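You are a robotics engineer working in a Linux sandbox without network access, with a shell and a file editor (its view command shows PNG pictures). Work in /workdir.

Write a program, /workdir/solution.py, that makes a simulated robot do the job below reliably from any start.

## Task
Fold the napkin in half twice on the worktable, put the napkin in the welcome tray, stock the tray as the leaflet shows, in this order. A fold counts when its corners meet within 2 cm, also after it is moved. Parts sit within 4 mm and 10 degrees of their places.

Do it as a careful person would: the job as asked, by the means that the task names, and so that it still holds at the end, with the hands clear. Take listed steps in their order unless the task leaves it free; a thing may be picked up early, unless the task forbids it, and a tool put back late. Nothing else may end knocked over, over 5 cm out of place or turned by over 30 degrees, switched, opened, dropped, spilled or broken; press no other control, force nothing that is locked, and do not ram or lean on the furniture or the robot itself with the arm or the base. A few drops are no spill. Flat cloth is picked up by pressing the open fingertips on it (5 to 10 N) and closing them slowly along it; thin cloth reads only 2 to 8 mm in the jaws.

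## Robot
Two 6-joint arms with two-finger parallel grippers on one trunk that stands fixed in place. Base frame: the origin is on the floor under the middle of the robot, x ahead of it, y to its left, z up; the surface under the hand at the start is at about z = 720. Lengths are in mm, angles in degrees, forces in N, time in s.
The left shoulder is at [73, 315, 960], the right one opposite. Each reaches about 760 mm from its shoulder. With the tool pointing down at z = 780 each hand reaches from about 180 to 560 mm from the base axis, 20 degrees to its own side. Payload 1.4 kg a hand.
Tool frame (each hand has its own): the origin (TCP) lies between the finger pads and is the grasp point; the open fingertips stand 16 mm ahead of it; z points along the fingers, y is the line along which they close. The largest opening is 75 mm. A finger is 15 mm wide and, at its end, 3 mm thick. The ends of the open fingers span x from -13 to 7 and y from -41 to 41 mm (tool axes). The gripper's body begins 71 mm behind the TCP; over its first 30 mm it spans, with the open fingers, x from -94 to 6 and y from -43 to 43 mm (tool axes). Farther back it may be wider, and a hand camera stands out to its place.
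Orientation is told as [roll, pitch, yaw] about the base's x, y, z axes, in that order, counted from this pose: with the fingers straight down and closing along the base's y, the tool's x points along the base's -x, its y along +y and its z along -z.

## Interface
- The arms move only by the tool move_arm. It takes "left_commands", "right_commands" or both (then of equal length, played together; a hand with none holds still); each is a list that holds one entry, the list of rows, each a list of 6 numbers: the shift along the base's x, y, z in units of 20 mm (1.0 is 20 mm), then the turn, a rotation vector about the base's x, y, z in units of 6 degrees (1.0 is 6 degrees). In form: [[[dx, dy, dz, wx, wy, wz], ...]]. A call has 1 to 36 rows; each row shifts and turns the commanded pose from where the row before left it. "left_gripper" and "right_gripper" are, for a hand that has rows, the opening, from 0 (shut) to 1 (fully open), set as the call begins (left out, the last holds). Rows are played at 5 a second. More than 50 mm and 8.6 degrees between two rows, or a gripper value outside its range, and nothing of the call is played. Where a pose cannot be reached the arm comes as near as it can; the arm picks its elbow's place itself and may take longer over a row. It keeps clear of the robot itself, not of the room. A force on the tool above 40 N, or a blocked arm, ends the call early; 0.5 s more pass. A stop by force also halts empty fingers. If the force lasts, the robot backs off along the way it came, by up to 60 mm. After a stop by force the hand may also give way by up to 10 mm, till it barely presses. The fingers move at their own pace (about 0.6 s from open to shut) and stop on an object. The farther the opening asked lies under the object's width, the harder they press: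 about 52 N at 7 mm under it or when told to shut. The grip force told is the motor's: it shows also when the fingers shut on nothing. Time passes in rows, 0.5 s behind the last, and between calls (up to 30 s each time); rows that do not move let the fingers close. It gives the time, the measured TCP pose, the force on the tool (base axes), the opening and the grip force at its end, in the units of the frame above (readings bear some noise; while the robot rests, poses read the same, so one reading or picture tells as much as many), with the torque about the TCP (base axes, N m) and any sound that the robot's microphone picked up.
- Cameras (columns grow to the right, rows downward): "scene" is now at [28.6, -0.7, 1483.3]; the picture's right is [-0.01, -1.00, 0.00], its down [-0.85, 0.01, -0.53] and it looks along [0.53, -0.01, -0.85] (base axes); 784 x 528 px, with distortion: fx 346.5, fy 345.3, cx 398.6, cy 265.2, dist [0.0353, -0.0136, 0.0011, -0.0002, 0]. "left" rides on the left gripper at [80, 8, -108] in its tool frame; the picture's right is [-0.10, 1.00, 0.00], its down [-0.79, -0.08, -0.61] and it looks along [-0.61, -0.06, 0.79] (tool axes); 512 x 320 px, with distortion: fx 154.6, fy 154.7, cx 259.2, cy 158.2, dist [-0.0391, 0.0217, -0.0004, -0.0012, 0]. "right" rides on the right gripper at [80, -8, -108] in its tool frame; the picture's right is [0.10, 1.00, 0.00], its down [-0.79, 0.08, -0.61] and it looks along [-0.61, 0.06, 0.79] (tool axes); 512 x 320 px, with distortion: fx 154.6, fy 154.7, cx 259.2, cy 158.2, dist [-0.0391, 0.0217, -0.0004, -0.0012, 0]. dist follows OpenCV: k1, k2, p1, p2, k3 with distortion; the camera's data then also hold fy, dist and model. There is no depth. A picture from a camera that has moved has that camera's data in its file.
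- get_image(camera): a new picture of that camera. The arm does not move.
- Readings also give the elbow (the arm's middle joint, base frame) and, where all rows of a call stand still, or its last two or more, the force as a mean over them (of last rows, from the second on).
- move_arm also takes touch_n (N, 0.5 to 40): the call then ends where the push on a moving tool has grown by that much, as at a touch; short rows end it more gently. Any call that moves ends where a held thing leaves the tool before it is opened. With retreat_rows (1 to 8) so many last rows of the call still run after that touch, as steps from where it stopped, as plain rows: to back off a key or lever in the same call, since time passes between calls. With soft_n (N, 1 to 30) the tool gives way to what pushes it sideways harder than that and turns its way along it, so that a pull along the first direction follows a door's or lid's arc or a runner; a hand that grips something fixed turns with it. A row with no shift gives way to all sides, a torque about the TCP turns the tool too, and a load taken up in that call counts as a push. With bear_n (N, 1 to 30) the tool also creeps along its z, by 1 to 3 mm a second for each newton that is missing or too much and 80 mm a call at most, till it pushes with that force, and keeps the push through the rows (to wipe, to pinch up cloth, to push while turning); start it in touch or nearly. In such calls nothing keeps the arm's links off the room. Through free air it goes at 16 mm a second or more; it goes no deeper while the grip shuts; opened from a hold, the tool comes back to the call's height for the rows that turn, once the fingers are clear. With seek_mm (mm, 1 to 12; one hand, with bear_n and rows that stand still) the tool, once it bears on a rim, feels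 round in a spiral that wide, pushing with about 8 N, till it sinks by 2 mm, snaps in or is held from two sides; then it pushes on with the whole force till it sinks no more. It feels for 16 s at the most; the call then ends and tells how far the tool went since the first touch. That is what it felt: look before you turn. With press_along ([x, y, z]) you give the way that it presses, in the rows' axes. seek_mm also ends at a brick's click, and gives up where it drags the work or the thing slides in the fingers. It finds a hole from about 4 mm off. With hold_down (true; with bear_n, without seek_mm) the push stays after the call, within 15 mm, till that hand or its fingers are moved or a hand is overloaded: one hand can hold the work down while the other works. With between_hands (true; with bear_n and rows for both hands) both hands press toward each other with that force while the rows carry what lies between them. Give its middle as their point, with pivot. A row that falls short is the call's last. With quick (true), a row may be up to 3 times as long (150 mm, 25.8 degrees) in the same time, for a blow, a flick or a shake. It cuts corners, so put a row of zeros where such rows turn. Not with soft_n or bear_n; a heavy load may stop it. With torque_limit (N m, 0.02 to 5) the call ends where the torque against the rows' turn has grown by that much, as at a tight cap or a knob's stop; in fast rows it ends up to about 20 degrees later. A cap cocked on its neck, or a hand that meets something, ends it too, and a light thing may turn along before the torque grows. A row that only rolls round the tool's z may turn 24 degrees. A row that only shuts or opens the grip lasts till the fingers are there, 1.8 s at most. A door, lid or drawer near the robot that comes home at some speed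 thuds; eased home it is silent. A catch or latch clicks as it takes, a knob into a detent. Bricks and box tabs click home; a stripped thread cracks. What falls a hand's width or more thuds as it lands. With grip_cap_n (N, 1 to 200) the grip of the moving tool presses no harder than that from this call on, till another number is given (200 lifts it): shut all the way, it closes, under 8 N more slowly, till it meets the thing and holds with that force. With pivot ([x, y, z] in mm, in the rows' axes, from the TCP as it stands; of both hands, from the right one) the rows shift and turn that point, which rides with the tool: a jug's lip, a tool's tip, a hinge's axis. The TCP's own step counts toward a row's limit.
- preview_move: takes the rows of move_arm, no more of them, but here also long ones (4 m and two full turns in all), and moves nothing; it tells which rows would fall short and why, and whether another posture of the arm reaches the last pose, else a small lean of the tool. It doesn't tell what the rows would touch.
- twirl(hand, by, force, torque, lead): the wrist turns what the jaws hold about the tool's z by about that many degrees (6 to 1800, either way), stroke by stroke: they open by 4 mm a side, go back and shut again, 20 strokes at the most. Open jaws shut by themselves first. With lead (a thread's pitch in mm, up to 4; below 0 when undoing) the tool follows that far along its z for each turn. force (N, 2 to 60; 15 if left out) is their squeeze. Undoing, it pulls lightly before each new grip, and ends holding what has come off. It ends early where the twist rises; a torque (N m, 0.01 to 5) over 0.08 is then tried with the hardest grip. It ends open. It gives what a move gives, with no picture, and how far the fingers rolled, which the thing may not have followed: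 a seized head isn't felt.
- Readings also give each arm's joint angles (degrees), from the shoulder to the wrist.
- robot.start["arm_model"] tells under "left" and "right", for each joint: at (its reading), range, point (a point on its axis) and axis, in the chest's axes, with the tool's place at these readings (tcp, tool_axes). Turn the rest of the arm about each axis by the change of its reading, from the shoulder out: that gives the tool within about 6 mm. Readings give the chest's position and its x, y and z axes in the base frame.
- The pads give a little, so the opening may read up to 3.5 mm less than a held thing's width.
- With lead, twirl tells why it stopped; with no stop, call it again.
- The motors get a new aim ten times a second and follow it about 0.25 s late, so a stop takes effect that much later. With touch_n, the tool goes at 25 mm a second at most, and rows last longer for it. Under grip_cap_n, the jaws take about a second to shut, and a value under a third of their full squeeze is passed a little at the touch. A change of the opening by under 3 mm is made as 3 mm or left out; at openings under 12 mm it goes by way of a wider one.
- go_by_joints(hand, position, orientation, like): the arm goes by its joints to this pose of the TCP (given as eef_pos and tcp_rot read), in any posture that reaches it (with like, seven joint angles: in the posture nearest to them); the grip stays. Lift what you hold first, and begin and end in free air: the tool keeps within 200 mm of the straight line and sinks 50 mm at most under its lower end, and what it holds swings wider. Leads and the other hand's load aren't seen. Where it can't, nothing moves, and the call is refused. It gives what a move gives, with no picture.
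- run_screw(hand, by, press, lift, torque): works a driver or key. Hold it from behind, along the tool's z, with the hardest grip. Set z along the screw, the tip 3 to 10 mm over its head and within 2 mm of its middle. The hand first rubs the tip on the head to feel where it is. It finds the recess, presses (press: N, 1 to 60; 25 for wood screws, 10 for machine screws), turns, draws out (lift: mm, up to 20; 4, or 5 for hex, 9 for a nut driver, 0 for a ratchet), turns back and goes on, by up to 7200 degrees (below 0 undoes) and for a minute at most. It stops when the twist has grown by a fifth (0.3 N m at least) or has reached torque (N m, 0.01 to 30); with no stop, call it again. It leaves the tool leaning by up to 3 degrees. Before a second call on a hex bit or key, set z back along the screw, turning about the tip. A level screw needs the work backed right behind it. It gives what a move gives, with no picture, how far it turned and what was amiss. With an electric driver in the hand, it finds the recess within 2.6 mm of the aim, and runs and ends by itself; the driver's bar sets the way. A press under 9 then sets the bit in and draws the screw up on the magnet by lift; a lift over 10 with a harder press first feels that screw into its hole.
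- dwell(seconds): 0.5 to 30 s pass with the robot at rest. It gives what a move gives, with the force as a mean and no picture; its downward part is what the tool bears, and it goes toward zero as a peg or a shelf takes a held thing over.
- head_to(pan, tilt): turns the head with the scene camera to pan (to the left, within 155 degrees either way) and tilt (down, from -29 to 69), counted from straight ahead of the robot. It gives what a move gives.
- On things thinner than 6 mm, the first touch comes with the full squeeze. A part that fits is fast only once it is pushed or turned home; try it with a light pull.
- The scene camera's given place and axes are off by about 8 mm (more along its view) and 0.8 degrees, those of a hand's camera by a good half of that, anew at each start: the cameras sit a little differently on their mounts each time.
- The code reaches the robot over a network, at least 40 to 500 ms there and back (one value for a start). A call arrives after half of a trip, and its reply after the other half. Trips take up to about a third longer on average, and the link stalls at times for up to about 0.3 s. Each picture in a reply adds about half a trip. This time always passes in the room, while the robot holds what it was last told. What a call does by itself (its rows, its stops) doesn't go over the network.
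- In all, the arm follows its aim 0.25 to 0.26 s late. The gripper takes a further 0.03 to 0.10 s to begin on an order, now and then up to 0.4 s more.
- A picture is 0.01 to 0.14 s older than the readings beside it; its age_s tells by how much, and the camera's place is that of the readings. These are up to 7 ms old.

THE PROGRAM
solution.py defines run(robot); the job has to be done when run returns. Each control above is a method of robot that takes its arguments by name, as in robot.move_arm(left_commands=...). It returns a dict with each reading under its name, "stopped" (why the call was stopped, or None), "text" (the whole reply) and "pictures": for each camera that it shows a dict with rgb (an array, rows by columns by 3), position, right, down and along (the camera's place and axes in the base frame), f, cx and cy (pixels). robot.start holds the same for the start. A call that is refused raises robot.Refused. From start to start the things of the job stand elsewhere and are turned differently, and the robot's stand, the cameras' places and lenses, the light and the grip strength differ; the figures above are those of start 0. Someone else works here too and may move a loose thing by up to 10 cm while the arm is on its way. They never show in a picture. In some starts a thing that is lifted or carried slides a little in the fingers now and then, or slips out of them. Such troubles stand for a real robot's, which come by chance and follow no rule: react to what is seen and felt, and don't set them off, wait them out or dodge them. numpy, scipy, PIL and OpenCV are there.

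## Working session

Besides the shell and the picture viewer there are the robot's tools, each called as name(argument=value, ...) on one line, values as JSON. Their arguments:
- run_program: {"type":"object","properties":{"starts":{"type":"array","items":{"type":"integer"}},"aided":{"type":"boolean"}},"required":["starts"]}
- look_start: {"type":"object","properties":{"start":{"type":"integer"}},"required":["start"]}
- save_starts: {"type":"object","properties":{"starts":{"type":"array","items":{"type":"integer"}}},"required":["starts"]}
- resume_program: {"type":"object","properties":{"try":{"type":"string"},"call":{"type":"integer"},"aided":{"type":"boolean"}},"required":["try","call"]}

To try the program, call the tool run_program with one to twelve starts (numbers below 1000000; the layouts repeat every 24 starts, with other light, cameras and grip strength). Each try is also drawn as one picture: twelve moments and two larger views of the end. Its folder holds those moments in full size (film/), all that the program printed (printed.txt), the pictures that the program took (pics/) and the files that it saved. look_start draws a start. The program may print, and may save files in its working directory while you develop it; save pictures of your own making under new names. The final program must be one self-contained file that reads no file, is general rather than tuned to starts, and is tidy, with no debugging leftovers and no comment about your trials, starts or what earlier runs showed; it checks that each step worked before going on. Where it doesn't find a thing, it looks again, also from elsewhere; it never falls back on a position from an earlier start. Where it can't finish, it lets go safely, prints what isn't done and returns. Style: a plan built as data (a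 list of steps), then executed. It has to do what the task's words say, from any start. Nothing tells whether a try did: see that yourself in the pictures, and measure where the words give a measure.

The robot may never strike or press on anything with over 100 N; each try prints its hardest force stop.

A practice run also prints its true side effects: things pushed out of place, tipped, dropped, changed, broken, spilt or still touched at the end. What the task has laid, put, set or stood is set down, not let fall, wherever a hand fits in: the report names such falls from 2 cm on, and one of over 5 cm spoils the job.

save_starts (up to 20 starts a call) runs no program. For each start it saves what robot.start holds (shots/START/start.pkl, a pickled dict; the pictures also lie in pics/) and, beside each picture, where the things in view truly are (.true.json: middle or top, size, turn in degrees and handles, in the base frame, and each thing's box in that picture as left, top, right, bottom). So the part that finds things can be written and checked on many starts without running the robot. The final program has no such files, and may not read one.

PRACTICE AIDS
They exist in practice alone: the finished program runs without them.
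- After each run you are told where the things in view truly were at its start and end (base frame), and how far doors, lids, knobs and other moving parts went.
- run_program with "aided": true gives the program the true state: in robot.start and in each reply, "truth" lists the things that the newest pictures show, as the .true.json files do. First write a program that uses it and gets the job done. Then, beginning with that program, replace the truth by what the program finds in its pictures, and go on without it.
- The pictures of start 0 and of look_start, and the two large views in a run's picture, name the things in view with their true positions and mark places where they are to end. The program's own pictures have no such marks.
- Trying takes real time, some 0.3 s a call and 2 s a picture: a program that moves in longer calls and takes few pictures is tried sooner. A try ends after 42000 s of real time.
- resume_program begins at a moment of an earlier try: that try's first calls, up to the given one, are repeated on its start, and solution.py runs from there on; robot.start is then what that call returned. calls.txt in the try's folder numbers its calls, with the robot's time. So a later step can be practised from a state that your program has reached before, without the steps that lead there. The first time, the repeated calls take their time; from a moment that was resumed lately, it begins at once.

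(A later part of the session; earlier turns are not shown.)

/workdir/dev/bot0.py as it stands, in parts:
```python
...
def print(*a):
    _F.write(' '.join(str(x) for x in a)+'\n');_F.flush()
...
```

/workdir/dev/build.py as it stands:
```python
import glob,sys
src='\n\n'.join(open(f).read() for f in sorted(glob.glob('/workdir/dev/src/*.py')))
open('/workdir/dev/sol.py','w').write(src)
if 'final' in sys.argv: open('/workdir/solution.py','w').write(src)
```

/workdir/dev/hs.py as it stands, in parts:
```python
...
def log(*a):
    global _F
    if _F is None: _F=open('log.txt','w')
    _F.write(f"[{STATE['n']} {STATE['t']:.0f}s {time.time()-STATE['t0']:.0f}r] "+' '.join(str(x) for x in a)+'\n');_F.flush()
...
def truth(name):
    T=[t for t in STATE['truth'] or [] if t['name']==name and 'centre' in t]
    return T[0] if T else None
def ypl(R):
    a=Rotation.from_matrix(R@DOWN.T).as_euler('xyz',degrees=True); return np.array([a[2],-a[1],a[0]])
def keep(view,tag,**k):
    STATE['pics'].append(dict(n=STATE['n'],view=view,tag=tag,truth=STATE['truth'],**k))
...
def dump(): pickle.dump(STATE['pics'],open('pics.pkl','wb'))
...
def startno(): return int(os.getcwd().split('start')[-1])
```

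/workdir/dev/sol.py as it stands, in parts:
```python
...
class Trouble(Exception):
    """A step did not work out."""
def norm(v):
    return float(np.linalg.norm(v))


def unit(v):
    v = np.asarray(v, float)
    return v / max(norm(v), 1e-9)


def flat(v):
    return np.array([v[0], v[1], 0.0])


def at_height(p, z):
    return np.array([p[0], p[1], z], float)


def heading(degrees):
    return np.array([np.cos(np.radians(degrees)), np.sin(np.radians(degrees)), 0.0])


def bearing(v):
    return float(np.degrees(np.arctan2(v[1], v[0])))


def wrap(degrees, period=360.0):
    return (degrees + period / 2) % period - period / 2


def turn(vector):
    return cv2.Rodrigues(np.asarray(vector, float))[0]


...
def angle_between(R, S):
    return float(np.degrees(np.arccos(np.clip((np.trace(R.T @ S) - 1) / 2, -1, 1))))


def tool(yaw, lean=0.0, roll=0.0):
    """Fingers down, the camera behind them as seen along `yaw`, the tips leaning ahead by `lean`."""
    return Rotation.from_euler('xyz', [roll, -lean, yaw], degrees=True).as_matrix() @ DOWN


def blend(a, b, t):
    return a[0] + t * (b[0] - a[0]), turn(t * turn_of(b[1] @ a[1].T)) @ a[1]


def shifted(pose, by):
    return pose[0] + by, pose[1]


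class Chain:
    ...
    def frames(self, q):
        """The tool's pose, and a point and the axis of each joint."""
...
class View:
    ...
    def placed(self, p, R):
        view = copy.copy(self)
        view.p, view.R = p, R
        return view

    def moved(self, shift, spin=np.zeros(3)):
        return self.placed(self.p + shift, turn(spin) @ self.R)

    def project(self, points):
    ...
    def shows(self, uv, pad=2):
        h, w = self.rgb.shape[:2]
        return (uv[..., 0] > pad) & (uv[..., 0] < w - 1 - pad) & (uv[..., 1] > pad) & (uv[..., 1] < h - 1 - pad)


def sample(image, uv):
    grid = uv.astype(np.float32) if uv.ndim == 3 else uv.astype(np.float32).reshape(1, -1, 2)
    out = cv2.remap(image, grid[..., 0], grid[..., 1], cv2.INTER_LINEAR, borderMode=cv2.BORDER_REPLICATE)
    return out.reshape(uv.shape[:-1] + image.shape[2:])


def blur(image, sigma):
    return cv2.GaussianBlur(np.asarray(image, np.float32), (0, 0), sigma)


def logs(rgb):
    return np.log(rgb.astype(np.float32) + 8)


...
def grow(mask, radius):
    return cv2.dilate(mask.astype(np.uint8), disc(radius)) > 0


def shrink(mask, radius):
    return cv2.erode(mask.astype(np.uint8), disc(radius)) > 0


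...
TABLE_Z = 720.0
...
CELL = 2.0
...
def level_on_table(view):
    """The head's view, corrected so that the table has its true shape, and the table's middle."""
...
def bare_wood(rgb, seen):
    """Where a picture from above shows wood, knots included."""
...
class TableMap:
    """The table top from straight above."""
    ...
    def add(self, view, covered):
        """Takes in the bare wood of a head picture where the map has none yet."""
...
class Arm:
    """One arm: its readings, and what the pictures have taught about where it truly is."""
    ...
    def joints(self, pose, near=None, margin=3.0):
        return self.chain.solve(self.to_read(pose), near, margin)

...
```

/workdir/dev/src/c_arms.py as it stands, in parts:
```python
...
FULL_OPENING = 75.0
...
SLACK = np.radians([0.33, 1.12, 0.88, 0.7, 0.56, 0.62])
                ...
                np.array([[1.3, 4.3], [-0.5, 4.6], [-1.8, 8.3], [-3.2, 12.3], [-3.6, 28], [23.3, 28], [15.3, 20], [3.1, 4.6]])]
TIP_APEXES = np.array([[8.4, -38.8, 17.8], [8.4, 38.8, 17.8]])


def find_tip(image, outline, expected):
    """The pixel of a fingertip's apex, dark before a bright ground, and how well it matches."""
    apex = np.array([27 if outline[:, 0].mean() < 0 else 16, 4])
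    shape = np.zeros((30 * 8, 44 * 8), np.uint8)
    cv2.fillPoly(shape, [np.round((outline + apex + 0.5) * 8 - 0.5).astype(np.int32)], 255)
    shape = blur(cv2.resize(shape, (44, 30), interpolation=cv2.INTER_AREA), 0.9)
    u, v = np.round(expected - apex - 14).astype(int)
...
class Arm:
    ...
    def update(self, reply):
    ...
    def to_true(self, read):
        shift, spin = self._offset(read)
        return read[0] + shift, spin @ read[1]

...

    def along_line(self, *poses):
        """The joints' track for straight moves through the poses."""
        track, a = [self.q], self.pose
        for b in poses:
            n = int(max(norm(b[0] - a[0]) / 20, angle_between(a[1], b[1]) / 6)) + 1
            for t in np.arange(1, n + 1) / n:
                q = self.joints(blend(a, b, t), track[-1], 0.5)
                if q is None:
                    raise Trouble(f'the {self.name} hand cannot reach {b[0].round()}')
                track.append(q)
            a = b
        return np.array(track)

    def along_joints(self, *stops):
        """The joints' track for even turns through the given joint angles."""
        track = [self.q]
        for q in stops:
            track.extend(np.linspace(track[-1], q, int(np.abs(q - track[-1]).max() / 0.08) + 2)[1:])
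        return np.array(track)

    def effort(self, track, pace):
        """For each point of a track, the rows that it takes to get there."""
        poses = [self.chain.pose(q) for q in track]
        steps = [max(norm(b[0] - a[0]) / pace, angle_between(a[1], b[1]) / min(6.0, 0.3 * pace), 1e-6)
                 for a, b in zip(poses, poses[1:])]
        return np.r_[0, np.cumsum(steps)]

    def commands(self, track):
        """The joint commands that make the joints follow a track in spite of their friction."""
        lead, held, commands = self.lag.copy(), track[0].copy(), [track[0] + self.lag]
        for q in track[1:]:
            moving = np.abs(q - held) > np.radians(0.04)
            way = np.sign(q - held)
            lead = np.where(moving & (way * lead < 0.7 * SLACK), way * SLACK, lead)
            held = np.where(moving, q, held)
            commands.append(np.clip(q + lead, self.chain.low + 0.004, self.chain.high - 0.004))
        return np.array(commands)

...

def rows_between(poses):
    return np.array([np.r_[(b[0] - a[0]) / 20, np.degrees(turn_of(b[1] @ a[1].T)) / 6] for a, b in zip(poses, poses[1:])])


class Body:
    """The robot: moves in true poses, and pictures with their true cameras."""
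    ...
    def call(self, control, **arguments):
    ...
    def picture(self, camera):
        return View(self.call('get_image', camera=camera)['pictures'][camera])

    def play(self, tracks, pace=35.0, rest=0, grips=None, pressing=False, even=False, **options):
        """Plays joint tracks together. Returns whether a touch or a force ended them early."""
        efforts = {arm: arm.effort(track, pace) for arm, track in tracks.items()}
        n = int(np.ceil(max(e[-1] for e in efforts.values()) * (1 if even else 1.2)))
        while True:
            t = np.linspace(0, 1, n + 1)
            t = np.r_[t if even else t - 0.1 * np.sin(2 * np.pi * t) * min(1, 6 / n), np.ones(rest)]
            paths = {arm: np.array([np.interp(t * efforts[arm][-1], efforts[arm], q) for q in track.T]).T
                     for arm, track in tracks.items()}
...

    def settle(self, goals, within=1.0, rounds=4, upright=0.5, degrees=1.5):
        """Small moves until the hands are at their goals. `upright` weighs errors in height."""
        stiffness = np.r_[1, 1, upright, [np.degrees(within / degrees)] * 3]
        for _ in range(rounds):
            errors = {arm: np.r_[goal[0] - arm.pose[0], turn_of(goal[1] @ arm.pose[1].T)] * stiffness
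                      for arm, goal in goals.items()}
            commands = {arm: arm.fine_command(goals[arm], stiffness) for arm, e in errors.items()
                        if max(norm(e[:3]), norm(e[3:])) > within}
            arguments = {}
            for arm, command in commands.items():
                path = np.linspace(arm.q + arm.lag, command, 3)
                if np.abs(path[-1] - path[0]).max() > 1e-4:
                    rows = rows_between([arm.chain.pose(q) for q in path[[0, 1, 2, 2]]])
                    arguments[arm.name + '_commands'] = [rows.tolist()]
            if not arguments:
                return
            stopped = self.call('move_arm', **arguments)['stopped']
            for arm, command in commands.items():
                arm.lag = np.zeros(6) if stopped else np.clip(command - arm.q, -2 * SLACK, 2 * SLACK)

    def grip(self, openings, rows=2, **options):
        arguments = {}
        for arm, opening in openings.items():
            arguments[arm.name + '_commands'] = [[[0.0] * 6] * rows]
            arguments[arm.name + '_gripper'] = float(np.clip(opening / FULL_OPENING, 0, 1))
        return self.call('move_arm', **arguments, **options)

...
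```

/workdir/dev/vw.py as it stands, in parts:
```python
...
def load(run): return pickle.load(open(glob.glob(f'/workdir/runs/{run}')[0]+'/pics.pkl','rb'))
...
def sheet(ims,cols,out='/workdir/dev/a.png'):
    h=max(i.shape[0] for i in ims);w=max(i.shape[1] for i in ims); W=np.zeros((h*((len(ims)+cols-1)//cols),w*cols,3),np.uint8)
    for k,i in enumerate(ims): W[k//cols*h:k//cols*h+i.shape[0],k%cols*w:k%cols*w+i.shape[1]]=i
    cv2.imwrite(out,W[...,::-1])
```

View /workdir/dev/a.png

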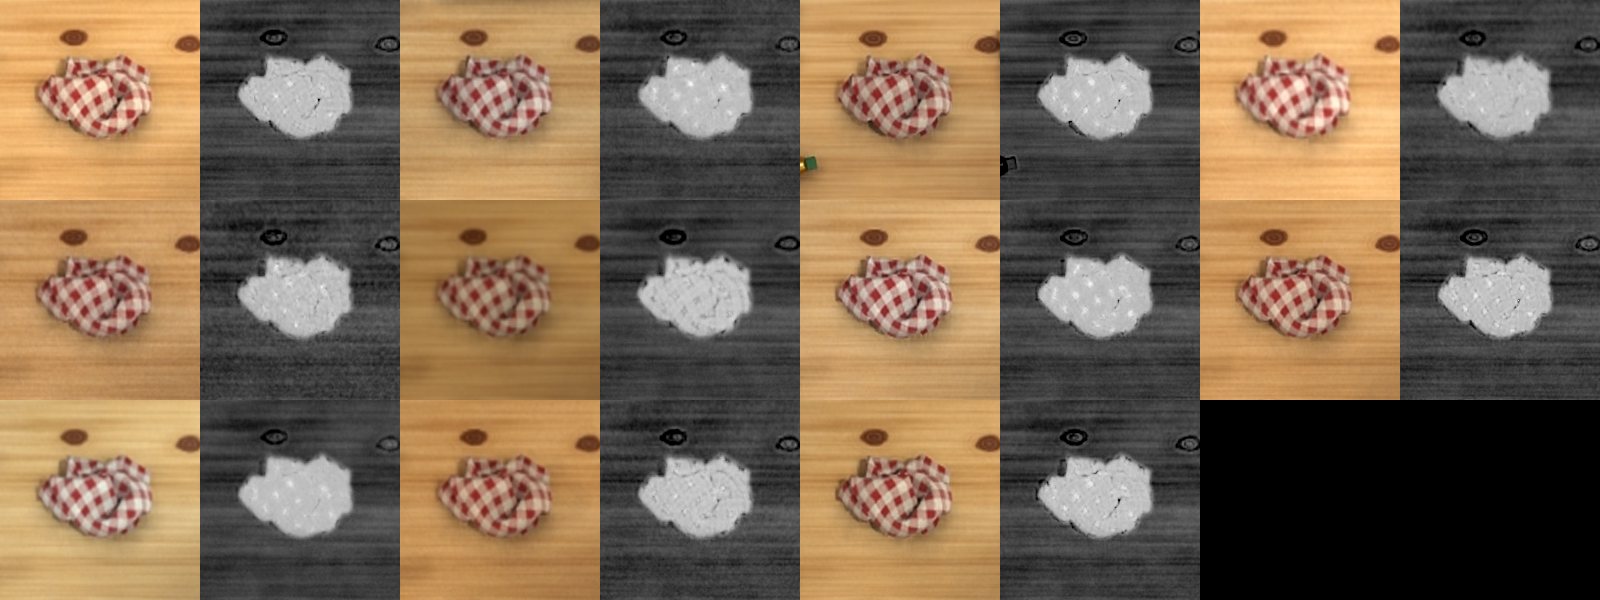

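```bash
cd /workdir/dev; python - <<'E'
import pickle
from sol import *
np.set_printoptions(precision=1,suppress=True,linewidth=200)
st=pickle.load(open('../shots/0/start.pkl','rb'))
a=Arm('right',st)
for p,R in (([400,-300,800],tool(0)),([650,-300,760],tool(0,40))):
    q=a.joints((np.array(p,float),R)); at,Rr,P,A=a.chain.frames(q); print(np.degrees(q)); print(P); print((P-at)@Rr)
print(np.degrees(a.chain.low),np.degrees(a.chain.high))
import json,glob
for s in range(24):
    L=[t for f in glob.glob(f'../shots/{s}/pics/*true.json')+glob.glob(f'../shots/{s+24}/pics/*true.json') for t in json.load(open(f))['things'] if 'leaflet' in t['name']]
    T=json.load(open(f'../shots/{s}/pics/000_scene.true.json'))['things']; w=[t for t in T if t['name']=='worktable'][0]['top']
    if L: print(s,np.array(L[0]['centre'])[:2]-w[:2]+[203,-45],L[0]['yaw'],L[0]['size'],L[0]['tilt'],end=' | ')
E
grep -h 'out of reach' ../runs/010_start66/log.txt | head -3; grep -n "out of reach" -r ../runs/010_start66/calls.txt | head -3; sed -n 20,24p ../runs/010_start66/calls.txt | cut -c1-250
```

```text
[ -0.   35.  101.3  43.6  90.   -0. ]
[[  60.  -300.   919.1]
 [  80.  -300.   960. ]
 [ 231.5 -300.  1176.2]
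 [ 444.  -300.  1040.4]
 [ 483.5 -300.1  966.3]
 [ 444.  -300.1  931.1]]
[[ 340.     0.  -119.1]
 [ 320.     0.  -160. ]
 [ 168.5    0.  -376.2]
 [ -44.     0.  -240.4]
 [ -83.5   -0.1 -166.3]
 [ -44.    -0.1 -131.1]]
[-0.  59.7 72.7  7.6 90.  -0. ]
[[  60.  -300.   919.1]
 [  80.  -300.   960. ]
 [ 307.9 -300.  1093.3]
 [ 529.2 -300.   972.4]
 [ 607.1 -300.1  941.1]
 [ 599.5 -300.1  888.7]]
[[ 349.7   -0.  -501.1]
 [ 308.1    0.  -519.6]
 [  47.8    0.  -475.2]
 [ -44.     0.  -240.4]
 [ -83.5   -0.1 -166.3]
 [ -44.    -0.1 -131.1]]
[-148.  -88.    2.  -88.    2. -118.] [173. 118. 175.  88. 178. 118.]
5 [ 264. -106.] -89.0 [420.0, 193.0, 265.0] 0 | 16 [312.  15.] -87.0 [420.0, 193.0, 265.0] 0 | [46 125s 204r]    ! left hand out of reach, approached as far as the arm can: row 7 (row 7: the arm would meet the other arm; short by 13.0 mm and 1.0 degrees)
[46 125s 204r]    ! right hand out of reach, approached as far as the arm can: row 7 (row 7: the arm would meet the other arm; short by 8.0 mm and 1.0 degrees)
[48 127s 209r]    ! right hand out of reach, approached as far as the arm can: row 1 (row 1: the arm would meet the other arm; short by 30.0 mm and 5.0 degrees)
20 36.7 s move_arm
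21 43.5 s move_arm
22 43.7 s get_image
23 52.1 s move_arm
24 60.0 s move_arm
```

```bash
cd /workdir; python - <<'E'
p='dev/src/c_arms.py'; s=open(p).read()
old=s[s.index('    def along_line'):s.index('    def along_joints')]
new='''    def shape(self, q, opening):
        """Spheres that fill the hand and the forearm: their middles and radii."""
        read_p, read_R, P, _ = self.chain.frames(q)
        p, R = self.to_true((read_p, read_R))
        fingers = FINGER + [0, opening / 2, 0, 0]
        hand = np.vstack([fingers, fingers * [1, -1, 1, 1], HAND])
        forearm = P[3] + np.linspace(0, 1, 7)[:, None] * (P[2] - P[3])
        return np.vstack([p + hand[:, :3] @ R.T, forearm]), np.r_[hand[:, 3], [48.0] * 7]

    def along_line(self, *poses):
        """The joints' track for straight moves through the poses."""
        track, a = [self.q], self.pose
        for b in poses:
            n = int(max(norm(b[0] - a[0]) / 20, angle_between(a[1], b[1]) / 6)) + 1
            for t in np.arange(1, n + 1) / n:
                q = self.joints(blend(a, b, t), track[-1], 0.5)
                if q is not None:
                    track.extend(np.linspace(track[-1], q, int(np.abs(q - track[-1]).max() / 0.2) + 2)[1:])
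            if q is None:
                raise Trouble(f'the {self.name} hand cannot reach {b[0].round()}')
            a = b
        return np.array(track)

'''
s=s.replace(old,new)
s=s.replace('''    def commands(self, track):
        """The joint commands that make the joints follow a track in spite of their friction."""
        lead, held, commands = self.lag.copy(), track[0].copy(), [track[0] + self.lag]
''','''    def commands(self, track, pressing):
        """The joint commands that make the joints follow a track in spite of their friction."""
        lead = self.lag if pressing else np.clip(self.lag, -1.35 * SLACK, 1.35 * SLACK)
        held, commands = track[0].copy(), [track[0] + self.lag]
''')
s=s.replace('''TIP_APEXES = np.array([[8.4, -38.8, 17.8], [8.4, 38.8, 17.8]])
''','''TIP_APEXES = np.array([[8.4, -38.8, 17.8], [8.4, 38.8, 17.8]])
# Spheres (x, y, z, radius) in the tool's frame: a shut finger, and the rest of the hand with its camera.
FINGER = np.array([[x, r, z, r] for z, back, r in ((14, 2, 2), (7, -8, 2.3), (0, -14, 2.8), (-10, -22, 3.5), (-20, -29, 4.5),
                                                  (-32, -38, 6), (-46, -58, 8), (-60, -80, 11))
                   for x in np.linspace(back, 7 - r, int((7 - back) / (2 * r + 3)) + 2)])
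HAND = np.array([[x, y, -87, 17] for x in (-78, -44, -10) for y in (-28, 0, 28)]
                + [[-44, 0, -125, 40], [-66, 0, -166, 42], [-22, 0, -166, 42], [-44, 0, -205, 45]]
                + [[25, 0, -135, 12], [55, 0, -125, 12], [85, 0, -116, 25]])
''')
old=s[s.index('    def play(self'):s.index('    def settle(self')]
new='''    def play(self, tracks, pace=35.0, rest=1, grips=None, pressing=False, **options):
        """Plays joint tracks together, at about `pace` mm a row. Returns why they ended early, if they did."""
        efforts = {arm: arm.effort(track, pace) for arm, track in tracks.items()}
        n = int(np.ceil(1.2 * max(e[-1] for e in efforts.values())))
        t = np.linspace(0, 1, n + 1)
        t = np.r_[t - 0.1 * np.sin(2 * np.pi * t) * min(1, 6 / n), np.ones(rest)]
        paths = {arm: resampled(track, efforts[arm], t * efforts[arm][-1]) for arm, track in tracks.items()}
        commands = {arm: arm.commands(path, pressing) for arm, path in paths.items()}
        while True:
            rows = {arm: rows_between([arm.chain.pose(q) for q in c]) for arm, c in commands.items()}
            too_long = np.flatnonzero(np.any([(np.linalg.norm(r[:, :3], axis=1) > 2.4) | (np.linalg.norm(r[:, 3:], axis=1) > 1.4)
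                                              for r in rows.values()], axis=0))
            if not len(too_long):
                break
            commands = {arm: np.insert(c, too_long + 1, (c[too_long] + c[too_long + 1]) / 2, axis=0) for arm, c in commands.items()}
        count = len(next(iter(rows.values())))
        for part in np.array_split(np.arange(count), (count + 35) // 36):
            arguments = {arm.name + '_commands': [r[part].tolist()] for arm, r in rows.items()}
            arguments.update({arm.name + '_gripper': float(np.clip(g / FULL_OPENING, 0, 1)) for arm, g in (grips or {}).items()})
            reply = self.call('move_arm', **arguments, **options)
            if reply['stopped'] or 'out of reach' in reply['text']:
                for arm in tracks:
                    arm.lag = np.zeros(6)
                return reply['stopped'] or 'a hand fell short of its way'
        for arm in tracks:
            arm.lag = commands[arm][-1] - arm.q
            if not pressing:
                last = paths[arm][n] - paths[arm][max(n - 4, 0)]
                sure = np.abs(last) > np.radians(1.0)
                give = np.radians(0.3)
                middle, half = np.where(sure, np.sign(last) * SLACK, 0), np.where(sure, give, SLACK + give)
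                arm.lag = np.clip(arm.lag, middle - half, middle + half)
        return None

    def follow(self, tracks, **options):
        """Plays joint tracks that have to run to their end."""
        why = self.play(tracks, **options)
        if why:
            raise Trouble(why)

    def move(self, ways, **options):
        """Straight moves through poses, for one arm or both."""
        self.follow({arm: arm.along_line(*poses) for arm, poses in ways.items()}, **options)

'''
s=s.replace(old,new)
s=s.replace('''def rows_between''','''def resampled(track, marks, at):
    return np.array([np.interp(at, marks, column) for column in track.T]).T


def rows_between''')
open(p,'w').write(s)
E
cat > dev/src/d_room.py <<'E'
# ---------------------------------------------------------------- solids and clearances


@dataclass
class Solid:
    """A box, or a cylinder along its own z."""
    centre: np.ndarray
    axes: np.ndarray
    half: np.ndarray
    round: bool = False

    def distance(self, points):
        c = np.abs((points - self.centre) @ self.axes)
        d = np.stack([np.hypot(c[..., 0], c[..., 1]), c[..., 2]], -1) - self.half[1:] if self.round else c - self.half
        return np.linalg.norm(np.maximum(d, 0), axis=-1) + np.minimum(d.max(-1), 0)


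def block(low, high):
    return Solid((np.array(low) + high) / 2, np.eye(3), (np.array(high) - low) / 2)


def furniture(table):
    """The robot's platform and the cabinets beside the table."""
    (near, right), (_, left) = table.low, table.high
    return [block([-300, -420, 600], [170, 420, 862]),
            block([near + 280, left, 600], [1500, 1500, 865]), block([near + 280, -1500, 600], [1500, right, 865])]


def clearance(spheres, solids):
    middles, radii = spheres
    return min([(solid.distance(middles) - radii).min() for solid in solids], default=1e3)


def gap_between(a, b):
    return (np.linalg.norm(a[0][:, None] - b[0][None], axis=-1) - a[1][:, None] - b[1][None]).min()
E
cat > dev/src/g_cloth.py <<'E'
# ---------------------------------------------------------------- seeing the napkin

NAPKIN = 290.0


@dataclass
class Cloth:
    """The napkin's outline on the table, counter-clockwise, a point every two millimetres."""
    outline: np.ndarray
    mask: np.ndarray

    @property
    def area(self):
        return cv2.contourArea(self.outline[:, :2].astype(np.float32))

    @property
    def middle(self):
        m = cv2.moments(self.outline[:, :2].astype(np.float32))
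        return np.array([m['m10'] / m['m00'], m['m01'] / m['m00'], TABLE_Z])

    def vertices(self, arc=28):
        """The outline's convex bends: where each is, the way into the cloth from it, and its angle."""
        n = int(arc / 2)
        ahead, behind = (np.roll(self.outline, k, axis=0) - self.outline for k in (-n, n))
        angles = np.degrees(np.arctan2(np.cross(ahead, behind)[:, 2], (ahead * behind).sum(1))) % 360
        sharpest = (angles == ndimage.minimum_filter1d(angles, 2 * n + 1, mode='wrap')) & (angles < 165)
        return [(self.outline[i], heading(bearing(ahead[i]) + angles[i] / 2), angles[i]) for i in np.flatnonzero(sharpest)]


def find_cloth(view, table, height=TABLE_Z + 3):
    """The largest patch of red and white checks on the table."""
    points = table.points + (height - TABLE_Z) * Z
    uv = view.project(points)
    L = logs(sample(view.rgb.astype(np.float32), uv))
    red, yellow = blur(L[..., 0] - L[..., 1], 0.5), blur(L[..., 1] - L[..., 2], 0.6)
    wood = table.known & view.shows(uv)
    paler = np.median(yellow[wood]) - yellow
    pale = (paler > 0.165) & (L.max(-1) > 3.7) & view.shows(uv)
    checks = shrink(pale & (red > np.median(red[wood]) + 0.3), 1)
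    count, labels, stats, _ = cv2.connectedComponentsWithStats(shrink(grow(pale & grow(checks, 15), 1), 2).astype(np.uint8))
    if count < 2 or stats[1:, 4].max() * CELL ** 2 < 6000:
        raise Trouble('the napkin is not seen')
    mask = ndimage.binary_fill_holes(grow(labels == 1 + stats[1:, 4].argmax(), 2) & pale)
    fine = cv2.resize(blur(mask, 0.8), None, fx=2, fy=2) > 0.5
    contour = max(cv2.findContours(fine.astype(np.uint8), cv2.RETR_EXTERNAL, cv2.CHAIN_APPROX_NONE)[0], key=len)[:, 0]
    line = table.low + (contour[:, ::-1] - 0.5) * CELL / 2
    line = ndimage.gaussian_filter1d(line, 1.5, axis=0, mode='wrap')
    if cv2.contourArea(line.astype(np.float32), True) < 0:
        line = line[::-1]
    marks = np.r_[0, np.cumsum(np.linalg.norm(np.diff(line, axis=0), axis=1))]
    line = resampled(line, marks, np.arange(0, marks[-1], 2))
    return Cloth(np.c_[line, np.full(len(line), TABLE_Z)], mask)
E
cat > dev/src/k_hands.py <<'E'
# ---------------------------------------------------------------- moving about

# The point of the shut fingers that touches the table.
NIB = np.array([5.0, 0.0, 13.0])
TRAVEL_Z = 880.0


def nib_of(pose):
    return pose[0] + pose[1] @ NIB


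def by_nib(point, R):
    return point - R @ NIB, R


class Worker:
    """The robot at its table: pictures, and ways through the room."""

    def __init__(self, robot):
        self.body = Body(robot)
        self.left, self.right = self.arms = self.body.arms
        self.head = self.table = self.covered = None

    def solids(self):
        return furniture(self.table) if self.table else []

    def other(self, arm):
        return self.right if arm is self.left else self.left

    def leaned(self, arm, point, R, margin=7.0):
        """The pose with the nib at a point, leaned outward from `R` as far as the arm needs to reach it."""
        axis = np.cross(unit(flat(point) - arm.chain.base), Z)
        for lean in range(0, 90, 5):
            pose = by_nib(point, turn(np.radians(lean) * axis) @ R)
            if arm.joints(pose, margin=margin) is not None:
                return pose
        raise Trouble(f'the {arm.name} hand cannot reach {point.round()}')

    def raised(self, arm, pose, by):
        return self.leaned(arm, nib_of(pose) + by * Z, pose[1], 3.0)

    def travel(self, goals, grips=None):
        """Takes hands to poses by their joints, over everything that stands on the table."""
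        low = [arm for arm in goals if nib_of(arm.pose)[2] < TRAVEL_Z - 15]
        if low:
            self.body.move({arm: [self.raised(arm, arm.pose, TRAVEL_Z - nib_of(arm.pose)[2])] for arm in low}, rest=0)
        tracks = {}
        for arm, goal in goals.items():
            for extra in (0, 40, 80, 130, 180):
                stops = [self.raised(arm, pose, max(TRAVEL_Z + extra - nib_of(pose)[2], 0)) for pose in (arm.pose, goal)]
                over = arm.along_joints(*[arm.joints(pose, margin=1) for pose in stops])
                if min(clearance(arm.shape(q, FULL_OPENING), self.solids()) for q in over[2::2]) > 12:
                    break
            tracks[arm] = arm.along_joints(*over[1:], *[arm.joints(blend(stops[1], goal, t), margin=1) for t in (0.5, 1)])
        self.body.follow(tracks, pace=40, grips=grips)

    def park(self, *arms):
        """Takes hands out of the head's view of the table."""
        goals = {arm: (np.array([150, arm.side * 555, 1000.0]), tool(arm.side * 70, 10)) for arm in arms or self.arms}
        goals = {arm: goal for arm, goal in goals.items() if norm(goal[0] - arm.pose[0]) > 40}
        if goals:
            self.travel(goals)

    def overview(self):
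        return self.body.picture('scene').placed(self.head.p, self.head.R)

    def look(self, arm):
        return self.body.look(arm, self.table, self.covered)
E
cat > dev/src/m_napkin.py <<'E'
# ---------------------------------------------------------------- handling the napkin

PRESS_DEPTH = 18.0


class NapkinWork(Worker):
    """Spreading and folding the napkin."""

    def see_cloth(self):
        self.park()
        view = self.overview()
        self.table.add(view, self.covered)
        uv = view.project(self.table.points)
        cloth = find_cloth(view, self.table)
        wood = grow(bare_wood(sample(view.rgb.astype(np.float32), uv), view.shows(uv)), 2)
        self.free = (wood | grow(cloth.mask, 5)) & ~self.covered
        return cloth

    def free_place(self, size, wish):
        """The middle nearest to `wish` of a free patch of table of about that size."""
        for spare in (40, 30, 20, 10, 0, -20, -40):
            cells = ((np.array(size) + spare) / CELL).astype(int)
            blocked = cv2.boxFilter(np.pad(~self.free, 1, constant_values=True).astype(np.float32), -1, (cells[1], cells[0]),
                                    normalize=False, borderType=cv2.BORDER_REPLICATE)[1:-1, 1:-1]
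            places = self.table.points[blocked < 25]
            if len(places):
                place = places[np.linalg.norm(places - wish, axis=1).argmin()]
                if norm(place - wish) < 200:
                    return place
        raise Trouble('there is no room for the napkin on the table')

    def pinch_options(self, arm, point, yaw, opening, spread=70):
        """Poses for a pinch with both fingertips on the table, the best first: (cost, pose, spheres)."""
        options, out = [], bearing(point - arm.chain.base)
        for change in range(-spread, spread + 1, 10):
            way = out + wrap(yaw + change - out, 180)
            for lean in range(0, 50, 5):
                pose = by_nib(point, tool(way, lean))
                q = arm.joints(shifted(pose, 15 * Z), margin=6)
                if q is not None:
                    spheres = arm.shape(q, opening)
                    if clearance(spheres, self.solids()) > 8:
                        options.append(((change / 40) ** 2 + (lean / 30) ** 2, pose, spheres))
                    break
        return sorted(options, key=lambda option: option[0])

    def pinch(self, poses, opening):
        """Presses the open fingertips on the cloth and shuts them. Raises Trouble if they get nothing."""
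        body = self.body
        self.travel({arm: self.raised(arm, pose, 75) for arm, pose in poses.items()}, {arm: opening for arm in poses})
        for arm in poses:
            self.look(arm)
        hover = {arm: shifted(pose, 14 * Z) for arm, pose in poses.items()}
        body.move({arm: [pose] for arm, pose in hover.items()}, pace=18)
        body.settle(hover, within=2.5, rounds=2, degrees=2)
        body.move({arm: [shifted(pose, -PRESS_DEPTH * Z)] for arm, pose in poses.items()}, pace=10, pressing=True)
        body.grip({arm: 0 for arm in poses}, rows=6, grip_cap_n=60)
        body.move({arm: [shifted(arm.pose, 25 * Z)] for arm in poses}, pace=15)
        self.check_held(poses)

    def check_held(self, arms):
        if not all(0.6 < arm.opening < 14 for arm in arms):
            raise Trouble('the napkin is not in the fingers')

    def carry(self, ways, **options):
        """Takes nibs through (point, orientation) stops, leaning where the reach needs it."""
        self.body.move({arm: [self.leaned(arm, *stop) for stop in stops] for arm, stops in ways.items()}, **options)

    def let_go(self, arms, opening=30):
        self.body.grip({arm: opening for arm in arms}, rows=3)
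        self.body.move({arm: [self.raised(arm, arm.pose, 60)] for arm in arms}, pace=20, rest=0)

    def choose_grips(self, cloth):
        """Two far bends of the outline, well apart, and a pinch at each."""
        middle, pairs = cloth.middle, []
        for a, b in itertools.permutations(cloth.vertices(), 2):
            across = a[0] - b[0]
            if across[1] > 130 and abs(bearing(across) - 90) < 50:
                reach = (a[0] - middle) @ heading(40) + (b[0] - middle) @ heading(-40)
                blunt = sum(max(v[2] - 100, 0) for v in (a, b))
                pairs.append((reach - 0.8 * blunt - 2 * max(norm(across) - NAPKIN - 15, 0), a, b))
        for _, a, b in sorted(pairs, key=lambda pair: -pair[0])[:6]:
            options = [self.pinch_options(arm, v[0] + INSET * v[1], bearing(v[1]), OPEN) for arm, v in zip(self.arms, (a, b))]
            for l, r in sorted(itertools.product(*options), key=lambda two: two[0][0] + two[1][0]):
                if gap_between(l[2], r[2]) > 45:
                    return {self.left: l[1], self.right: r[1]}
        return None

    def stretch(self, middle, turns, most):
        """Moves the hands apart till the cloth between them is taut. Returns how far apart they are."""
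        def span():
            return nib_of(self.left.pose)[1] - nib_of(self.right.pose)[1]
        while span() < most - 6:
            before, step = span(), min(30, most - span())
            self.carry({arm: [(middle + arm.side * (before + step) / 2 * Y, turns[arm])] for arm in self.arms}, pace=10, pressing=True)
            self.check_held(self.arms)
            if span() < before + 0.5 * step:
                break
        return span()

    def hang_and_lay(self, poses, place):
        """Lifts the napkin by two pinches, stretches it and lays it down toward the robot."""
        self.pinch(poses, OPEN)
        span = min(norm(nib_of(self.left.pose) - nib_of(self.right.pose)) - 10, NAPKIN - 40)
        turns = {arm: tool(-arm.side * YAW) for arm in self.arms}
        top = at_height(place + 60 * X, 1075)
        self.carry({arm: [(top + arm.side * span / 2 * Y, turns[arm])] for arm in self.arms}, pace=25)
        self.check_held(self.arms)
        span = self.stretch(top, turns, NAPKIN - 5) - 6
        near = place[0] - NAPKIN / 2 + 15
        stops = [(near + 315, 1050), (near + 295, 990), (near + 30, 745), (near, 726)]
        self.carry({arm: [(np.array([x, place[1] + arm.side * span / 2, z]), turns[arm]) for x, z in stops] for arm in self.arms},
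                   pace=25)
        self.let_go(self.arms)
INSET,OPEN,YAW=20,60,30
E
python dev/build.py
cat >> dev/hs.py <<'E'

def tsolids():
    out=[]
    for t in STATE['all']:
        if 'centre' in t and 'size' in t and t['name']!='napkin':
            R=turn(np.radians(t['yaw'])*Z); h=np.array(t['size'])/2; c=np.array(t['centre'])
            if t.get('tilt',0)>45: h=np.array([h[2],h[2],h[0]])
            if 'leaflet' in t['name']: out.append(Solid(c+[50,0,0],R,h-[0,50,0])); continue
            out.append(Solid(c,R,h))
    return out
def aided(cls,robot):
    class W(cls):
        def solids(s): return furniture(s.table)+tsolids() if s.table else []
    globals()['W']=W; W.__qualname__='W'; W.__module__='hs'
    w=W(robot); w.park(); w.body.call('head_to',pan=0,tilt=58)
    head,mid=level_on_table(w.body.picture('scene')); STATE['all']=STATE['truth']
    off=flat(mid-[t for t in STATE['truth'] if t['name']=='worktable'][0]['top'][:2]); log('map off',off)
    w.head=head.moved(-off); w.table=M=TableMap(mid-off[:2])
    t=truth('welcome tray'); d=(M.points-t['centre'])@turn(np.radians(t['yaw'])*Z)
    w.covered=(abs(d[...,0])<122)&(abs(d[...,1])<186); M.add(w.head,w.covered)
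    w.N=N=np.array(truth('napkin')['centre'])
    for d,z,yaw in [((-90,135),900,25),((-40,135),890,-10),((-100,125),800,-20)]:
        w.travel({a:w.leaned(a,at_height(N+[d[0],a.side*d[1],0],z),tool(-a.side*yaw)) for a in w.arms})
        for a in w.arms: w.look(a)
    return w
def save(w,name):
    r=w.body.robot; w.body.robot=None; pickle.dump((w.__dict__,STATE['all']),open(name+'.pkl','wb')); w.body.robot=r; log('SAVED',name,'after call',STATE['n'])
def resumed(cls,robot,path):
    class W(cls):
        def solids(s): return furniture(s.table)+tsolids() if s.table else []
    w=W.__new__(W); w.__dict__,STATE['all']=pickle.load(open(path,'rb')); w.body.robot=robot; return w
def nap(tag=''):
    t=truth('napkin')
    if t: log('NAP',tag,t['top_z'],t['lies_open'],np.array(t['own_corners']).astype(int).tolist())
    return t
if hasattr(sol,'Worker'):
    _ov=Worker.overview
    def ov(s):
        v=_ov(s); keep(v,'scene'); nap(); return v
    Worker.overview=ov
    _gr=Body.grip
    def gr(s,o,*a,**k):
        r=_gr(s,o,*a,**k); log('  grip',*[f'{x.name} {x.opening} {x.squeeze}N nib {nib_of(x.pose)} {ypl(x.pose[1])} F {x.force}' for x in o]); return r
    Body.grip=gr
E
cat > solution.py <<'E'
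import sys; sys.path.insert(0,'/workdir/dev')
from hs import *
@guarded
def run(robot):
    sol.INSET,sol.OPEN,sol.YAW=V=[(20,60,30),(28,50,30),(15,75,45)][startno()%3]; log('variant',V)
    w=aided(NapkinWork,robot)
    for i in range(5):
        c=w.see_cloth(); log('area',(c.area/290**2).__round__(2)); STATE['pics'][-1]['cloth']=c
        if truth('napkin')['lies_open']>.96: save(w,'flat'); break
        place=w.free_place((300,300),np.array([w.table.low[0]+170,c.middle[1]*.5,720])); log('place',place)
        poses=w.choose_grips(c); log('grips',poses and [(nib_of(p).round(),ypl(p[1])) for p in poses.values()])
        STATE['pics'][-1]['poses']=poses and list(poses.values())
        try: w.hang_and_lay(poses,place)
        except Trouble as e: log('TROUBLE',e); w.let_go(w.arms)
    else: w.see_cloth()
E
cat > dev/t10.py <<'E'
from vw import *
ims=[];cols=int(sys.argv[2]) if len(sys.argv)>2 else 6
for r in sorted(glob.glob(f'/workdir/runs/{sys.argv[1]}_*')):
    P=[p for p in load(r.split('/')[-1]) if p['tag']=='scene']; row=[]
    c=np.array([t for t in P[0]['truth'] if t['name']=='worktable'][0]['top'][:2])+[-220,45]
    for p in P[-cols:]:
        res=1.6;H=220; im=top(p,c,H,res,label=r.split('start')[-1]+' '+str(p['n']))
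        px=lambda k:(int((c[1]+H-k[1])/res),int((c[0]+H-k[0])/res))
        for g in p.get('poses') or []:
            n=nib_of(g); cv2.line(im,px(n+30*g[1][:,1]),px(n-30*g[1][:,1]),(0,160,0),2)
        row.append(im)
    ims+=row+[row[0]*0]*(cols-len(row))
sheet(ims,cols)
E
```

```text
(no output)
```

run_program(starts=[18,1,2,21,22,5], aided=true)

```text
start 18: the program ran to its end; ended at 71 s after 27 calls; force stops 0; side effects: none; picture: runs/012_start18/film.png
truly, at the start (base frame, mm): napkin middle [457.0, 40.0, 742.0], its own corners [[462.0, 38.0, 720.0], [503.0, -40.0, 725.0], [401.0, 6.0, 721.0], [464.0, 132.0, 721.0]], 20% lying open; worktable top [660.0, -5.0, 720.0], turned -90.0 degrees; welcome tray top [477.0, -402.0, 726.0], turned 14.0 degrees; welcome tray middle [462.0, -341.0, 734.0], turned 14.0 degrees; schnapps flask middle [398.0, 492.0, 740.0], turned 4.0 degrees; cranberry jam jar middle [559.0, 401.0, 753.0], turned 155.0 degrees; apricot jam jar middle [326.0, 255.0, 753.0], turned -78.0 degrees; little honey jar middle [495.0, 294.0, 753.0], turned -88.0 degrees; pewter cup middle [492.0, 374.0, 751.0], turned -88.0 degrees; pewter cup middle [601.0, 328.0, 751.0], turned -132.0 degrees; souvenir cow bell middle [420.0, 291.0, 757.0], turned -88.0 degrees; wooden heart middle [339.0, 343.0, 759.0], turned 8.0 degrees; pantry board middle [458.0, 332.0, 724.0], turned -88.0 degrees
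truly, at the end (base frame, mm): napkin middle [447.0, 142.0, 732.0], its own corners [[460.0, 285.0, 742.0], [444.0, 118.0, 724.0], [441.0, 196.0, 721.0], [372.0, 179.0, 721.0]], 24% lying open; worktable top [660.0, -5.0, 720.0], turned -90.0 degrees; welcome tray top [477.0, -402.0, 726.0], turned 14.0 degrees; welcome tray middle [462.0, -341.0, 734.0], turned 14.0 degrees; schnapps flask middle [398.0, 492.0, 740.0], turned 4.0 degrees; cranberry jam jar middle [559.0, 401.0, 753.0], turned 155.0 degrees; apricot jam jar middle [326.0, 255.0, 753.0], turned -78.0 degrees; little honey jar middle [495.0, 294.0, 753.0], turned -88.0 degrees; pewter cup middle [492.0, 374.0, 751.0], turned -88.0 degrees; pewter cup middle [601.0, 328.0, 751.0], turned -132.0 degrees; souvenir cow bell middle [420.0, 291.0, 757.0], turned -88.0 degrees; wooden heart middle [339.0, 343.0, 759.0], turned 8.0 degrees
EXC  File "/workdir/dev/sol.py", line 906, in pinch
    self.travel({arm: self.raised(arm, pose, 75) for arm, pose in poses.items()}, {arm: opening for arm in poses})
                                                                  ^^^^^^^^^^^
AttributeError: 'NoneType' object has no attribute 'items'

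start 1: the program ran to its end; ended at 26 s after 15 calls; force stops 0; side effects: none; picture: runs/012_start1/film.png
truly, at the start (base frame, mm): napkin middle [457.0, -60.0, 742.0], its own corners [[462.0, -62.0, 720.0], [503.0, -140.0, 725.0], [401.0, -94.0, 721.0], [464.0, 32.0, 721.0]], 20% lying open; worktable top [660.0, -105.0, 720.0], turned -90.0 degrees; welcome tray top [431.0, -384.0, 726.0], turned -90.0 degrees; welcome tray middle [494.0, -384.0, 734.0], turned -90.0 degrees; schnapps flask middle [609.0, 392.0, 740.0], turned 180.0 degrees; cranberry jam jar middle [654.0, 196.0, 740.0], turned 95.0 degrees; apricot jam jar middle [322.0, 159.0, 753.0], turned 1.0 degrees; little honey jar middle [534.0, 312.0, 753.0], turned -153.0 degrees; pewter cup middle [360.0, 285.0, 751.0], turned 122.0 degrees; pewter cup middle [420.0, 270.0, 751.0], turned -90.0 degrees; souvenir cow bell middle [420.0, 190.0, 757.0], turned -90.0 degrees; wooden heart middle [369.0, 155.0, 759.0], turned 92.0 degrees; pantry board middle [460.0, 230.0, 724.0], turned -90.0 degrees
truly, at the end (base frame, mm): napkin middle [457.0, -60.0, 742.0], its own corners [[462.0, -62.0, 720.0], [503.0, -140.0, 725.0], [401.0, -94.0, 721.0], [464.0, 32.0, 721.0]], 20% lying open; worktable top [660.0, -105.0, 720.0], turned -90.0 degrees; welcome tray top [431.0, -384.0, 726.0], turned -90.0 degrees; welcome tray middle [494.0, -384.0, 734.0], turned -90.0 degrees; schnapps flask middle [609.0, 392.0, 740.0], turned 180.0 degrees; cranberry jam jar middle [654.0, 196.0, 740.0], turned 95.0 degrees; apricot jam jar middle [322.0, 159.0, 753.0], turned 1.0 degrees; little honey jar middle [534.0, 312.0, 753.0], turned -153.0 degrees; pewter cup middle [360.0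, 285.0, 751.0], turned 122.0 degrees; pewter cup middle [420.0, 270.0, 751.0], turned -90.0 degrees; souvenir cow bell middle [420.0, 190.0, 757.0], turned -90.0 degrees; wooden heart middle [369.0, 155.0, 759.0], turned 92.0 degrees
EXC  File "/workdir/dev/sol.py", line 906, in pinch
    self.travel({arm: self.raised(arm, pose, 75) for arm, pose in poses.items()}, {arm: opening for arm in poses})
                                                                  ^^^^^^^^^^^
AttributeError: 'NoneType' object has no attribute 'items'

start 2: the program ran to its end; ended at 226 s after 93 calls; force stops 0; side effects: none; picture: runs/012_start2/film.png
truly, at the start (base frame, mm): napkin middle [507.0, 90.0, 742.0], its own corners [[512.0, 88.0, 720.0], [553.0, 10.0, 725.0], [451.0, 56.0, 721.0], [514.0, 182.0, 721.0]], 20% lying open; worktable top [710.0, 45.0, 720.0], turned -90.0 degrees; welcome tray top [589.0, -256.0, 726.0], turned 158.0 degrees; welcome tray middle [565.0, -314.0, 734.0], turned 158.0 degrees; schnapps flask middle [622.0, 447.0, 790.0], turned -78.0 degrees; cranberry jam jar middle [638.0, 369.0, 753.0], turned -78.0 degrees; apricot jam jar middle [387.0, 305.0, 753.0], turned -1.0 degrees; little honey jar middle [565.0, 354.0, 753.0], turned -78.0 degrees; pewter cup middle [501.0, 464.0, 751.0], turned 85.0 degrees; pewter cup middle [429.0, 436.0, 751.0], turned -13.0 degrees; souvenir cow bell middle [446.0, 292.0, 757.0], turned 97.0 degrees; wooden heart middle [394.0, 359.0, 759.0], turned -172.0 degrees; pantry board middle [522.0, 386.0, 724.0], turned -78.0 degrees
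truly, at the end (base frame, mm): napkin middle [352.0, 100.0, 727.0], its own corners [[363.0, -84.0, 739.0], [411.0, 152.0, 724.0], [376.0, 223.0, 721.0], [434.0, 79.0, 720.0]], 39% lying open; worktable top [710.0, 45.0, 720.0], turned -90.0 degrees; welcome tray top [589.0, -256.0, 726.0], turned 158.0 degrees; welcome tray middle [565.0, -314.0, 734.0], turned 158.0 degrees; schnapps flask middle [622.0, 447.0, 790.0], turned -78.0 degrees; cranberry jam jar middle [638.0, 369.0, 753.0], turned -78.0 degrees; apricot jam jar middle [387.0, 305.0, 753.0], turned -1.0 degrees; little honey jar middle [565.0, 354.0, 753.0], turned -78.0 degrees; pewter cup middle [501.0, 464.0, 751.0], turned 85.0 degrees; pewter cup middle [429.0, 436.0, 751.0], turned -13.0 degrees; souvenir cow bell middle [446.0, 292.0, 757.0], turned 97.0 degrees; wooden heart middle [394.0, 359.0, 759.0], turned -172.0 degrees

start 21: the program ran to its end; ended at 265 s after 99 calls; force stops 0; side effects: none; picture: runs/012_start21/film.png
truly, at the start (base frame, mm): napkin middle [457.0, 90.0, 742.0], its own corners [[462.0, 88.0, 720.0], [503.0, 10.0, 725.0], [401.0, 56.0, 721.0], [464.0, 182.0, 721.0]], 20% lying open; worktable top [660.0, 45.0, 720.0], turned -90.0 degrees; welcome tray top [414.0, -233.0, 726.0], turned -84.0 degrees; welcome tray middle [476.0, -227.0, 734.0], turned -84.0 degrees; schnapps flask middle [650.0, 537.0, 740.0], turned -29.0 degrees; cranberry jam jar middle [659.0, 307.0, 740.0], turned 88.0 degrees; apricot jam jar middle [350.0, 340.0, 753.0], turned -90.0 degrees; little honey jar middle [495.0, 340.0, 753.0], turned -90.0 degrees; pewter cup middle [505.0, 513.0, 736.0], turned -2.0 degrees; pewter cup middle [420.0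, 420.0, 751.0], turned -90.0 degrees; souvenir cow bell middle [420.0, 340.0, 757.0], turned -90.0 degrees; wooden heart middle [328.0, 401.0, 759.0], turned -170.0 degrees; pantry board middle [460.0, 380.0, 724.0], turned -90.0 degrees
truly, at the end (base frame, mm): napkin middle [385.0, 110.0, 723.0], its own corners [[489.0, -18.0, 721.0], [315.0, -49.0, 725.0], [315.0, 229.0, 730.0], [502.0, 267.0, 721.0]], 77% lying open; worktable top [660.0, 45.0, 720.0], turned -90.0 degrees; welcome tray top [414.0, -233.0, 726.0], turned -84.0 degrees; welcome tray middle [476.0, -227.0, 734.0], turned -84.0 degrees; schnapps flask middle [650.0, 537.0, 740.0], turned -29.0 degrees; cranberry jam jar middle [659.0, 307.0, 740.0], turned 88.0 degrees; apricot jam jar middle [350.0, 340.0, 753.0], turned -90.0 degrees; little honey jar middle [495.0, 340.0, 753.0], turned -90.0 degrees; pewter cup middle [505.0, 513.0, 736.0], turned -2.0 degrees; pewter cup middle [420.0, 420.0, 751.0], turned -90.0 degrees; souvenir cow bell middle [420.0, 340.0, 757.0], turned -90.0 degrees; wooden heart middle [328.0, 401.0, 759.0], turned -170.0 degrees; pantry board middle [460.0, 380.0, 724.0], turned -90.0 degrees

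start 22: the program ran to its end; ended at 32 s after 15 calls; force stops 0; side effects: none; picture: runs/012_start22/film.png
truly, at the start (base frame, mm): napkin middle [507.0, -10.0, 742.0], its own corners [[512.0, -12.0, 720.0], [553.0, -90.0, 725.0], [451.0, -44.0, 721.0], [514.0, 82.0, 721.0]], 20% lying open; worktable top [710.0, -55.0, 720.0], turned -90.0 degrees; welcome tray top [488.0, -397.0, 726.0], turned -100.0 degrees; welcome tray middle [550.0, -408.0, 734.0], turned -100.0 degrees; schnapps flask middle [611.0, 434.0, 740.0], turned 1.0 degrees; cranberry jam jar middle [620.0, 240.0, 753.0], turned -90.0 degrees; apricot jam jar middle [388.0, 218.0, 753.0], turned -89.0 degrees; little honey jar middle [313.0, 330.0, 739.0], turned -91.0 degrees; pewter cup middle [545.0, 320.0, 751.0], turned -90.0 degrees; pewter cup middle [473.0, 347.0, 751.0], turned 90.0 degrees; souvenir cow bell middle [470.0, 240.0, 757.0], turned -90.0 degrees; wooden heart middle [412.0, 352.0, 759.0], turned 38.0 degrees; pantry board middle [510.0, 280.0, 724.0], turned -90.0 degrees
truly, at the end (base frame, mm): napkin middle [507.0, -10.0, 742.0], its own corners [[512.0, -12.0, 720.0], [553.0, -90.0, 725.0], [451.0, -44.0, 721.0], [514.0, 82.0, 721.0]], 20% lying open; worktable top [710.0, -55.0, 720.0], turned -90.0 degrees; welcome tray top [488.0, -397.0, 726.0], turned -100.0 degrees; welcome tray middle [550.0, -408.0, 734.0], turned -100.0 degrees; schnapps flask middle [611.0, 434.0, 740.0], turned 1.0 degrees; cranberry jam jar middle [620.0, 240.0, 753.0], turned -90.0 degrees; apricot jam jar middle [388.0, 218.0, 753.0], turned -89.0 degrees; little honey jar middle [313.0, 330.0, 739.0], turned -91.0 degrees; pewter cup middle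 [545.0, 320.0, 751.0], turned -90.0 degrees; pewter cup middle [473.0, 347.0, 751.0], turned 90.0 degrees; souvenir cow bell middle [470.0, 240.0, 757.0], turned -90.0 degrees; wooden heart middle [412.0, 352.0, 759.0], turned 38.0 degrees
EXC  File "/workdir/dev/sol.py", line 906, in pinch
    self.travel({arm: self.raised(arm, pose, 75) for arm, pose in poses.items()}, {arm: opening for arm in poses})
                                                                  ^^^^^^^^^^^
AttributeError: 'NoneType' object has no attribute 'items'

start 5: the program ran to its end; ended at 221 s after 97 calls; force stops 0; side effects: none; picture: runs/012_start5/film.png
truly, at the start (base frame, mm): napkin middle [457.0, 40.0, 742.0], its own corners [[462.0, 38.0, 720.0], [503.0, -40.0, 725.0], [401.0, 6.0, 721.0], [464.0, 132.0, 721.0]], 20% lying open; worktable top [660.0, -5.0, 720.0], turned -90.0 degrees; welcome tray top [485.0, -279.0, 726.0], turned 180.0 degrees; welcome tray middle [485.0, -342.0, 734.0], turned 180.0 degrees; schnapps flask middle [541.0, 495.0, 740.0], turned 1.0 degrees; cranberry jam jar middle [592.0, 264.0, 753.0], turned -176.0 degrees; apricot jam jar middle [258.0, 251.0, 739.0], turned 107.0 degrees; little honey jar middle [644.0, 383.0, 740.0], turned -89.0 degrees; pewter cup middle [487.0, 371.0, 751.0], turned -88.0 degrees; pewter cup middle [398.0, 463.0, 736.0], turned -8.0 degrees; souvenir cow bell middle [415.0, 288.0, 757.0], turned -88.0 degrees; wooden heart middle [311.0, 468.0, 730.0], turned 8.0 degrees; pantry board middle [454.0, 329.0, 724.0], turned -88.0 degrees; welcome tray leaflet middle [721.0, -66.0, 853.0], turned -89.0 degrees
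truly, at the end (base frame, mm): napkin middle [347.0, 74.0, 725.0], its own corners [[303.0, -51.0, 739.0], [509.0, -27.0, 728.0], [451.0, 181.0, 729.0], [288.0, 169.0, 736.0]], 68% lying open; worktable top [660.0, -5.0, 720.0], turned -90.0 degrees; welcome tray top [485.0, -279.0, 726.0], turned 180.0 degrees; welcome tray middle [485.0, -342.0, 734.0], turned 180.0 degrees; schnapps flask middle [541.0, 495.0, 740.0], turned 1.0 degrees; cranberry jam jar middle [592.0, 264.0, 753.0], turned -176.0 degrees; apricot jam jar middle [258.0, 251.0, 739.0], turned 107.0 degrees; little honey jar middle [644.0, 383.0, 740.0], turned -89.0 degrees; pewter cup middle [487.0, 371.0, 751.0], turned -88.0 degrees; pewter cup middle [398.0, 463.0, 736.0], turned -8.0 degrees; souvenir cow bell middle [415.0, 288.0, 757.0], turned -88.0 degrees; wooden heart middle [311.0, 468.0, 730.0], turned 8.0 degrees
```

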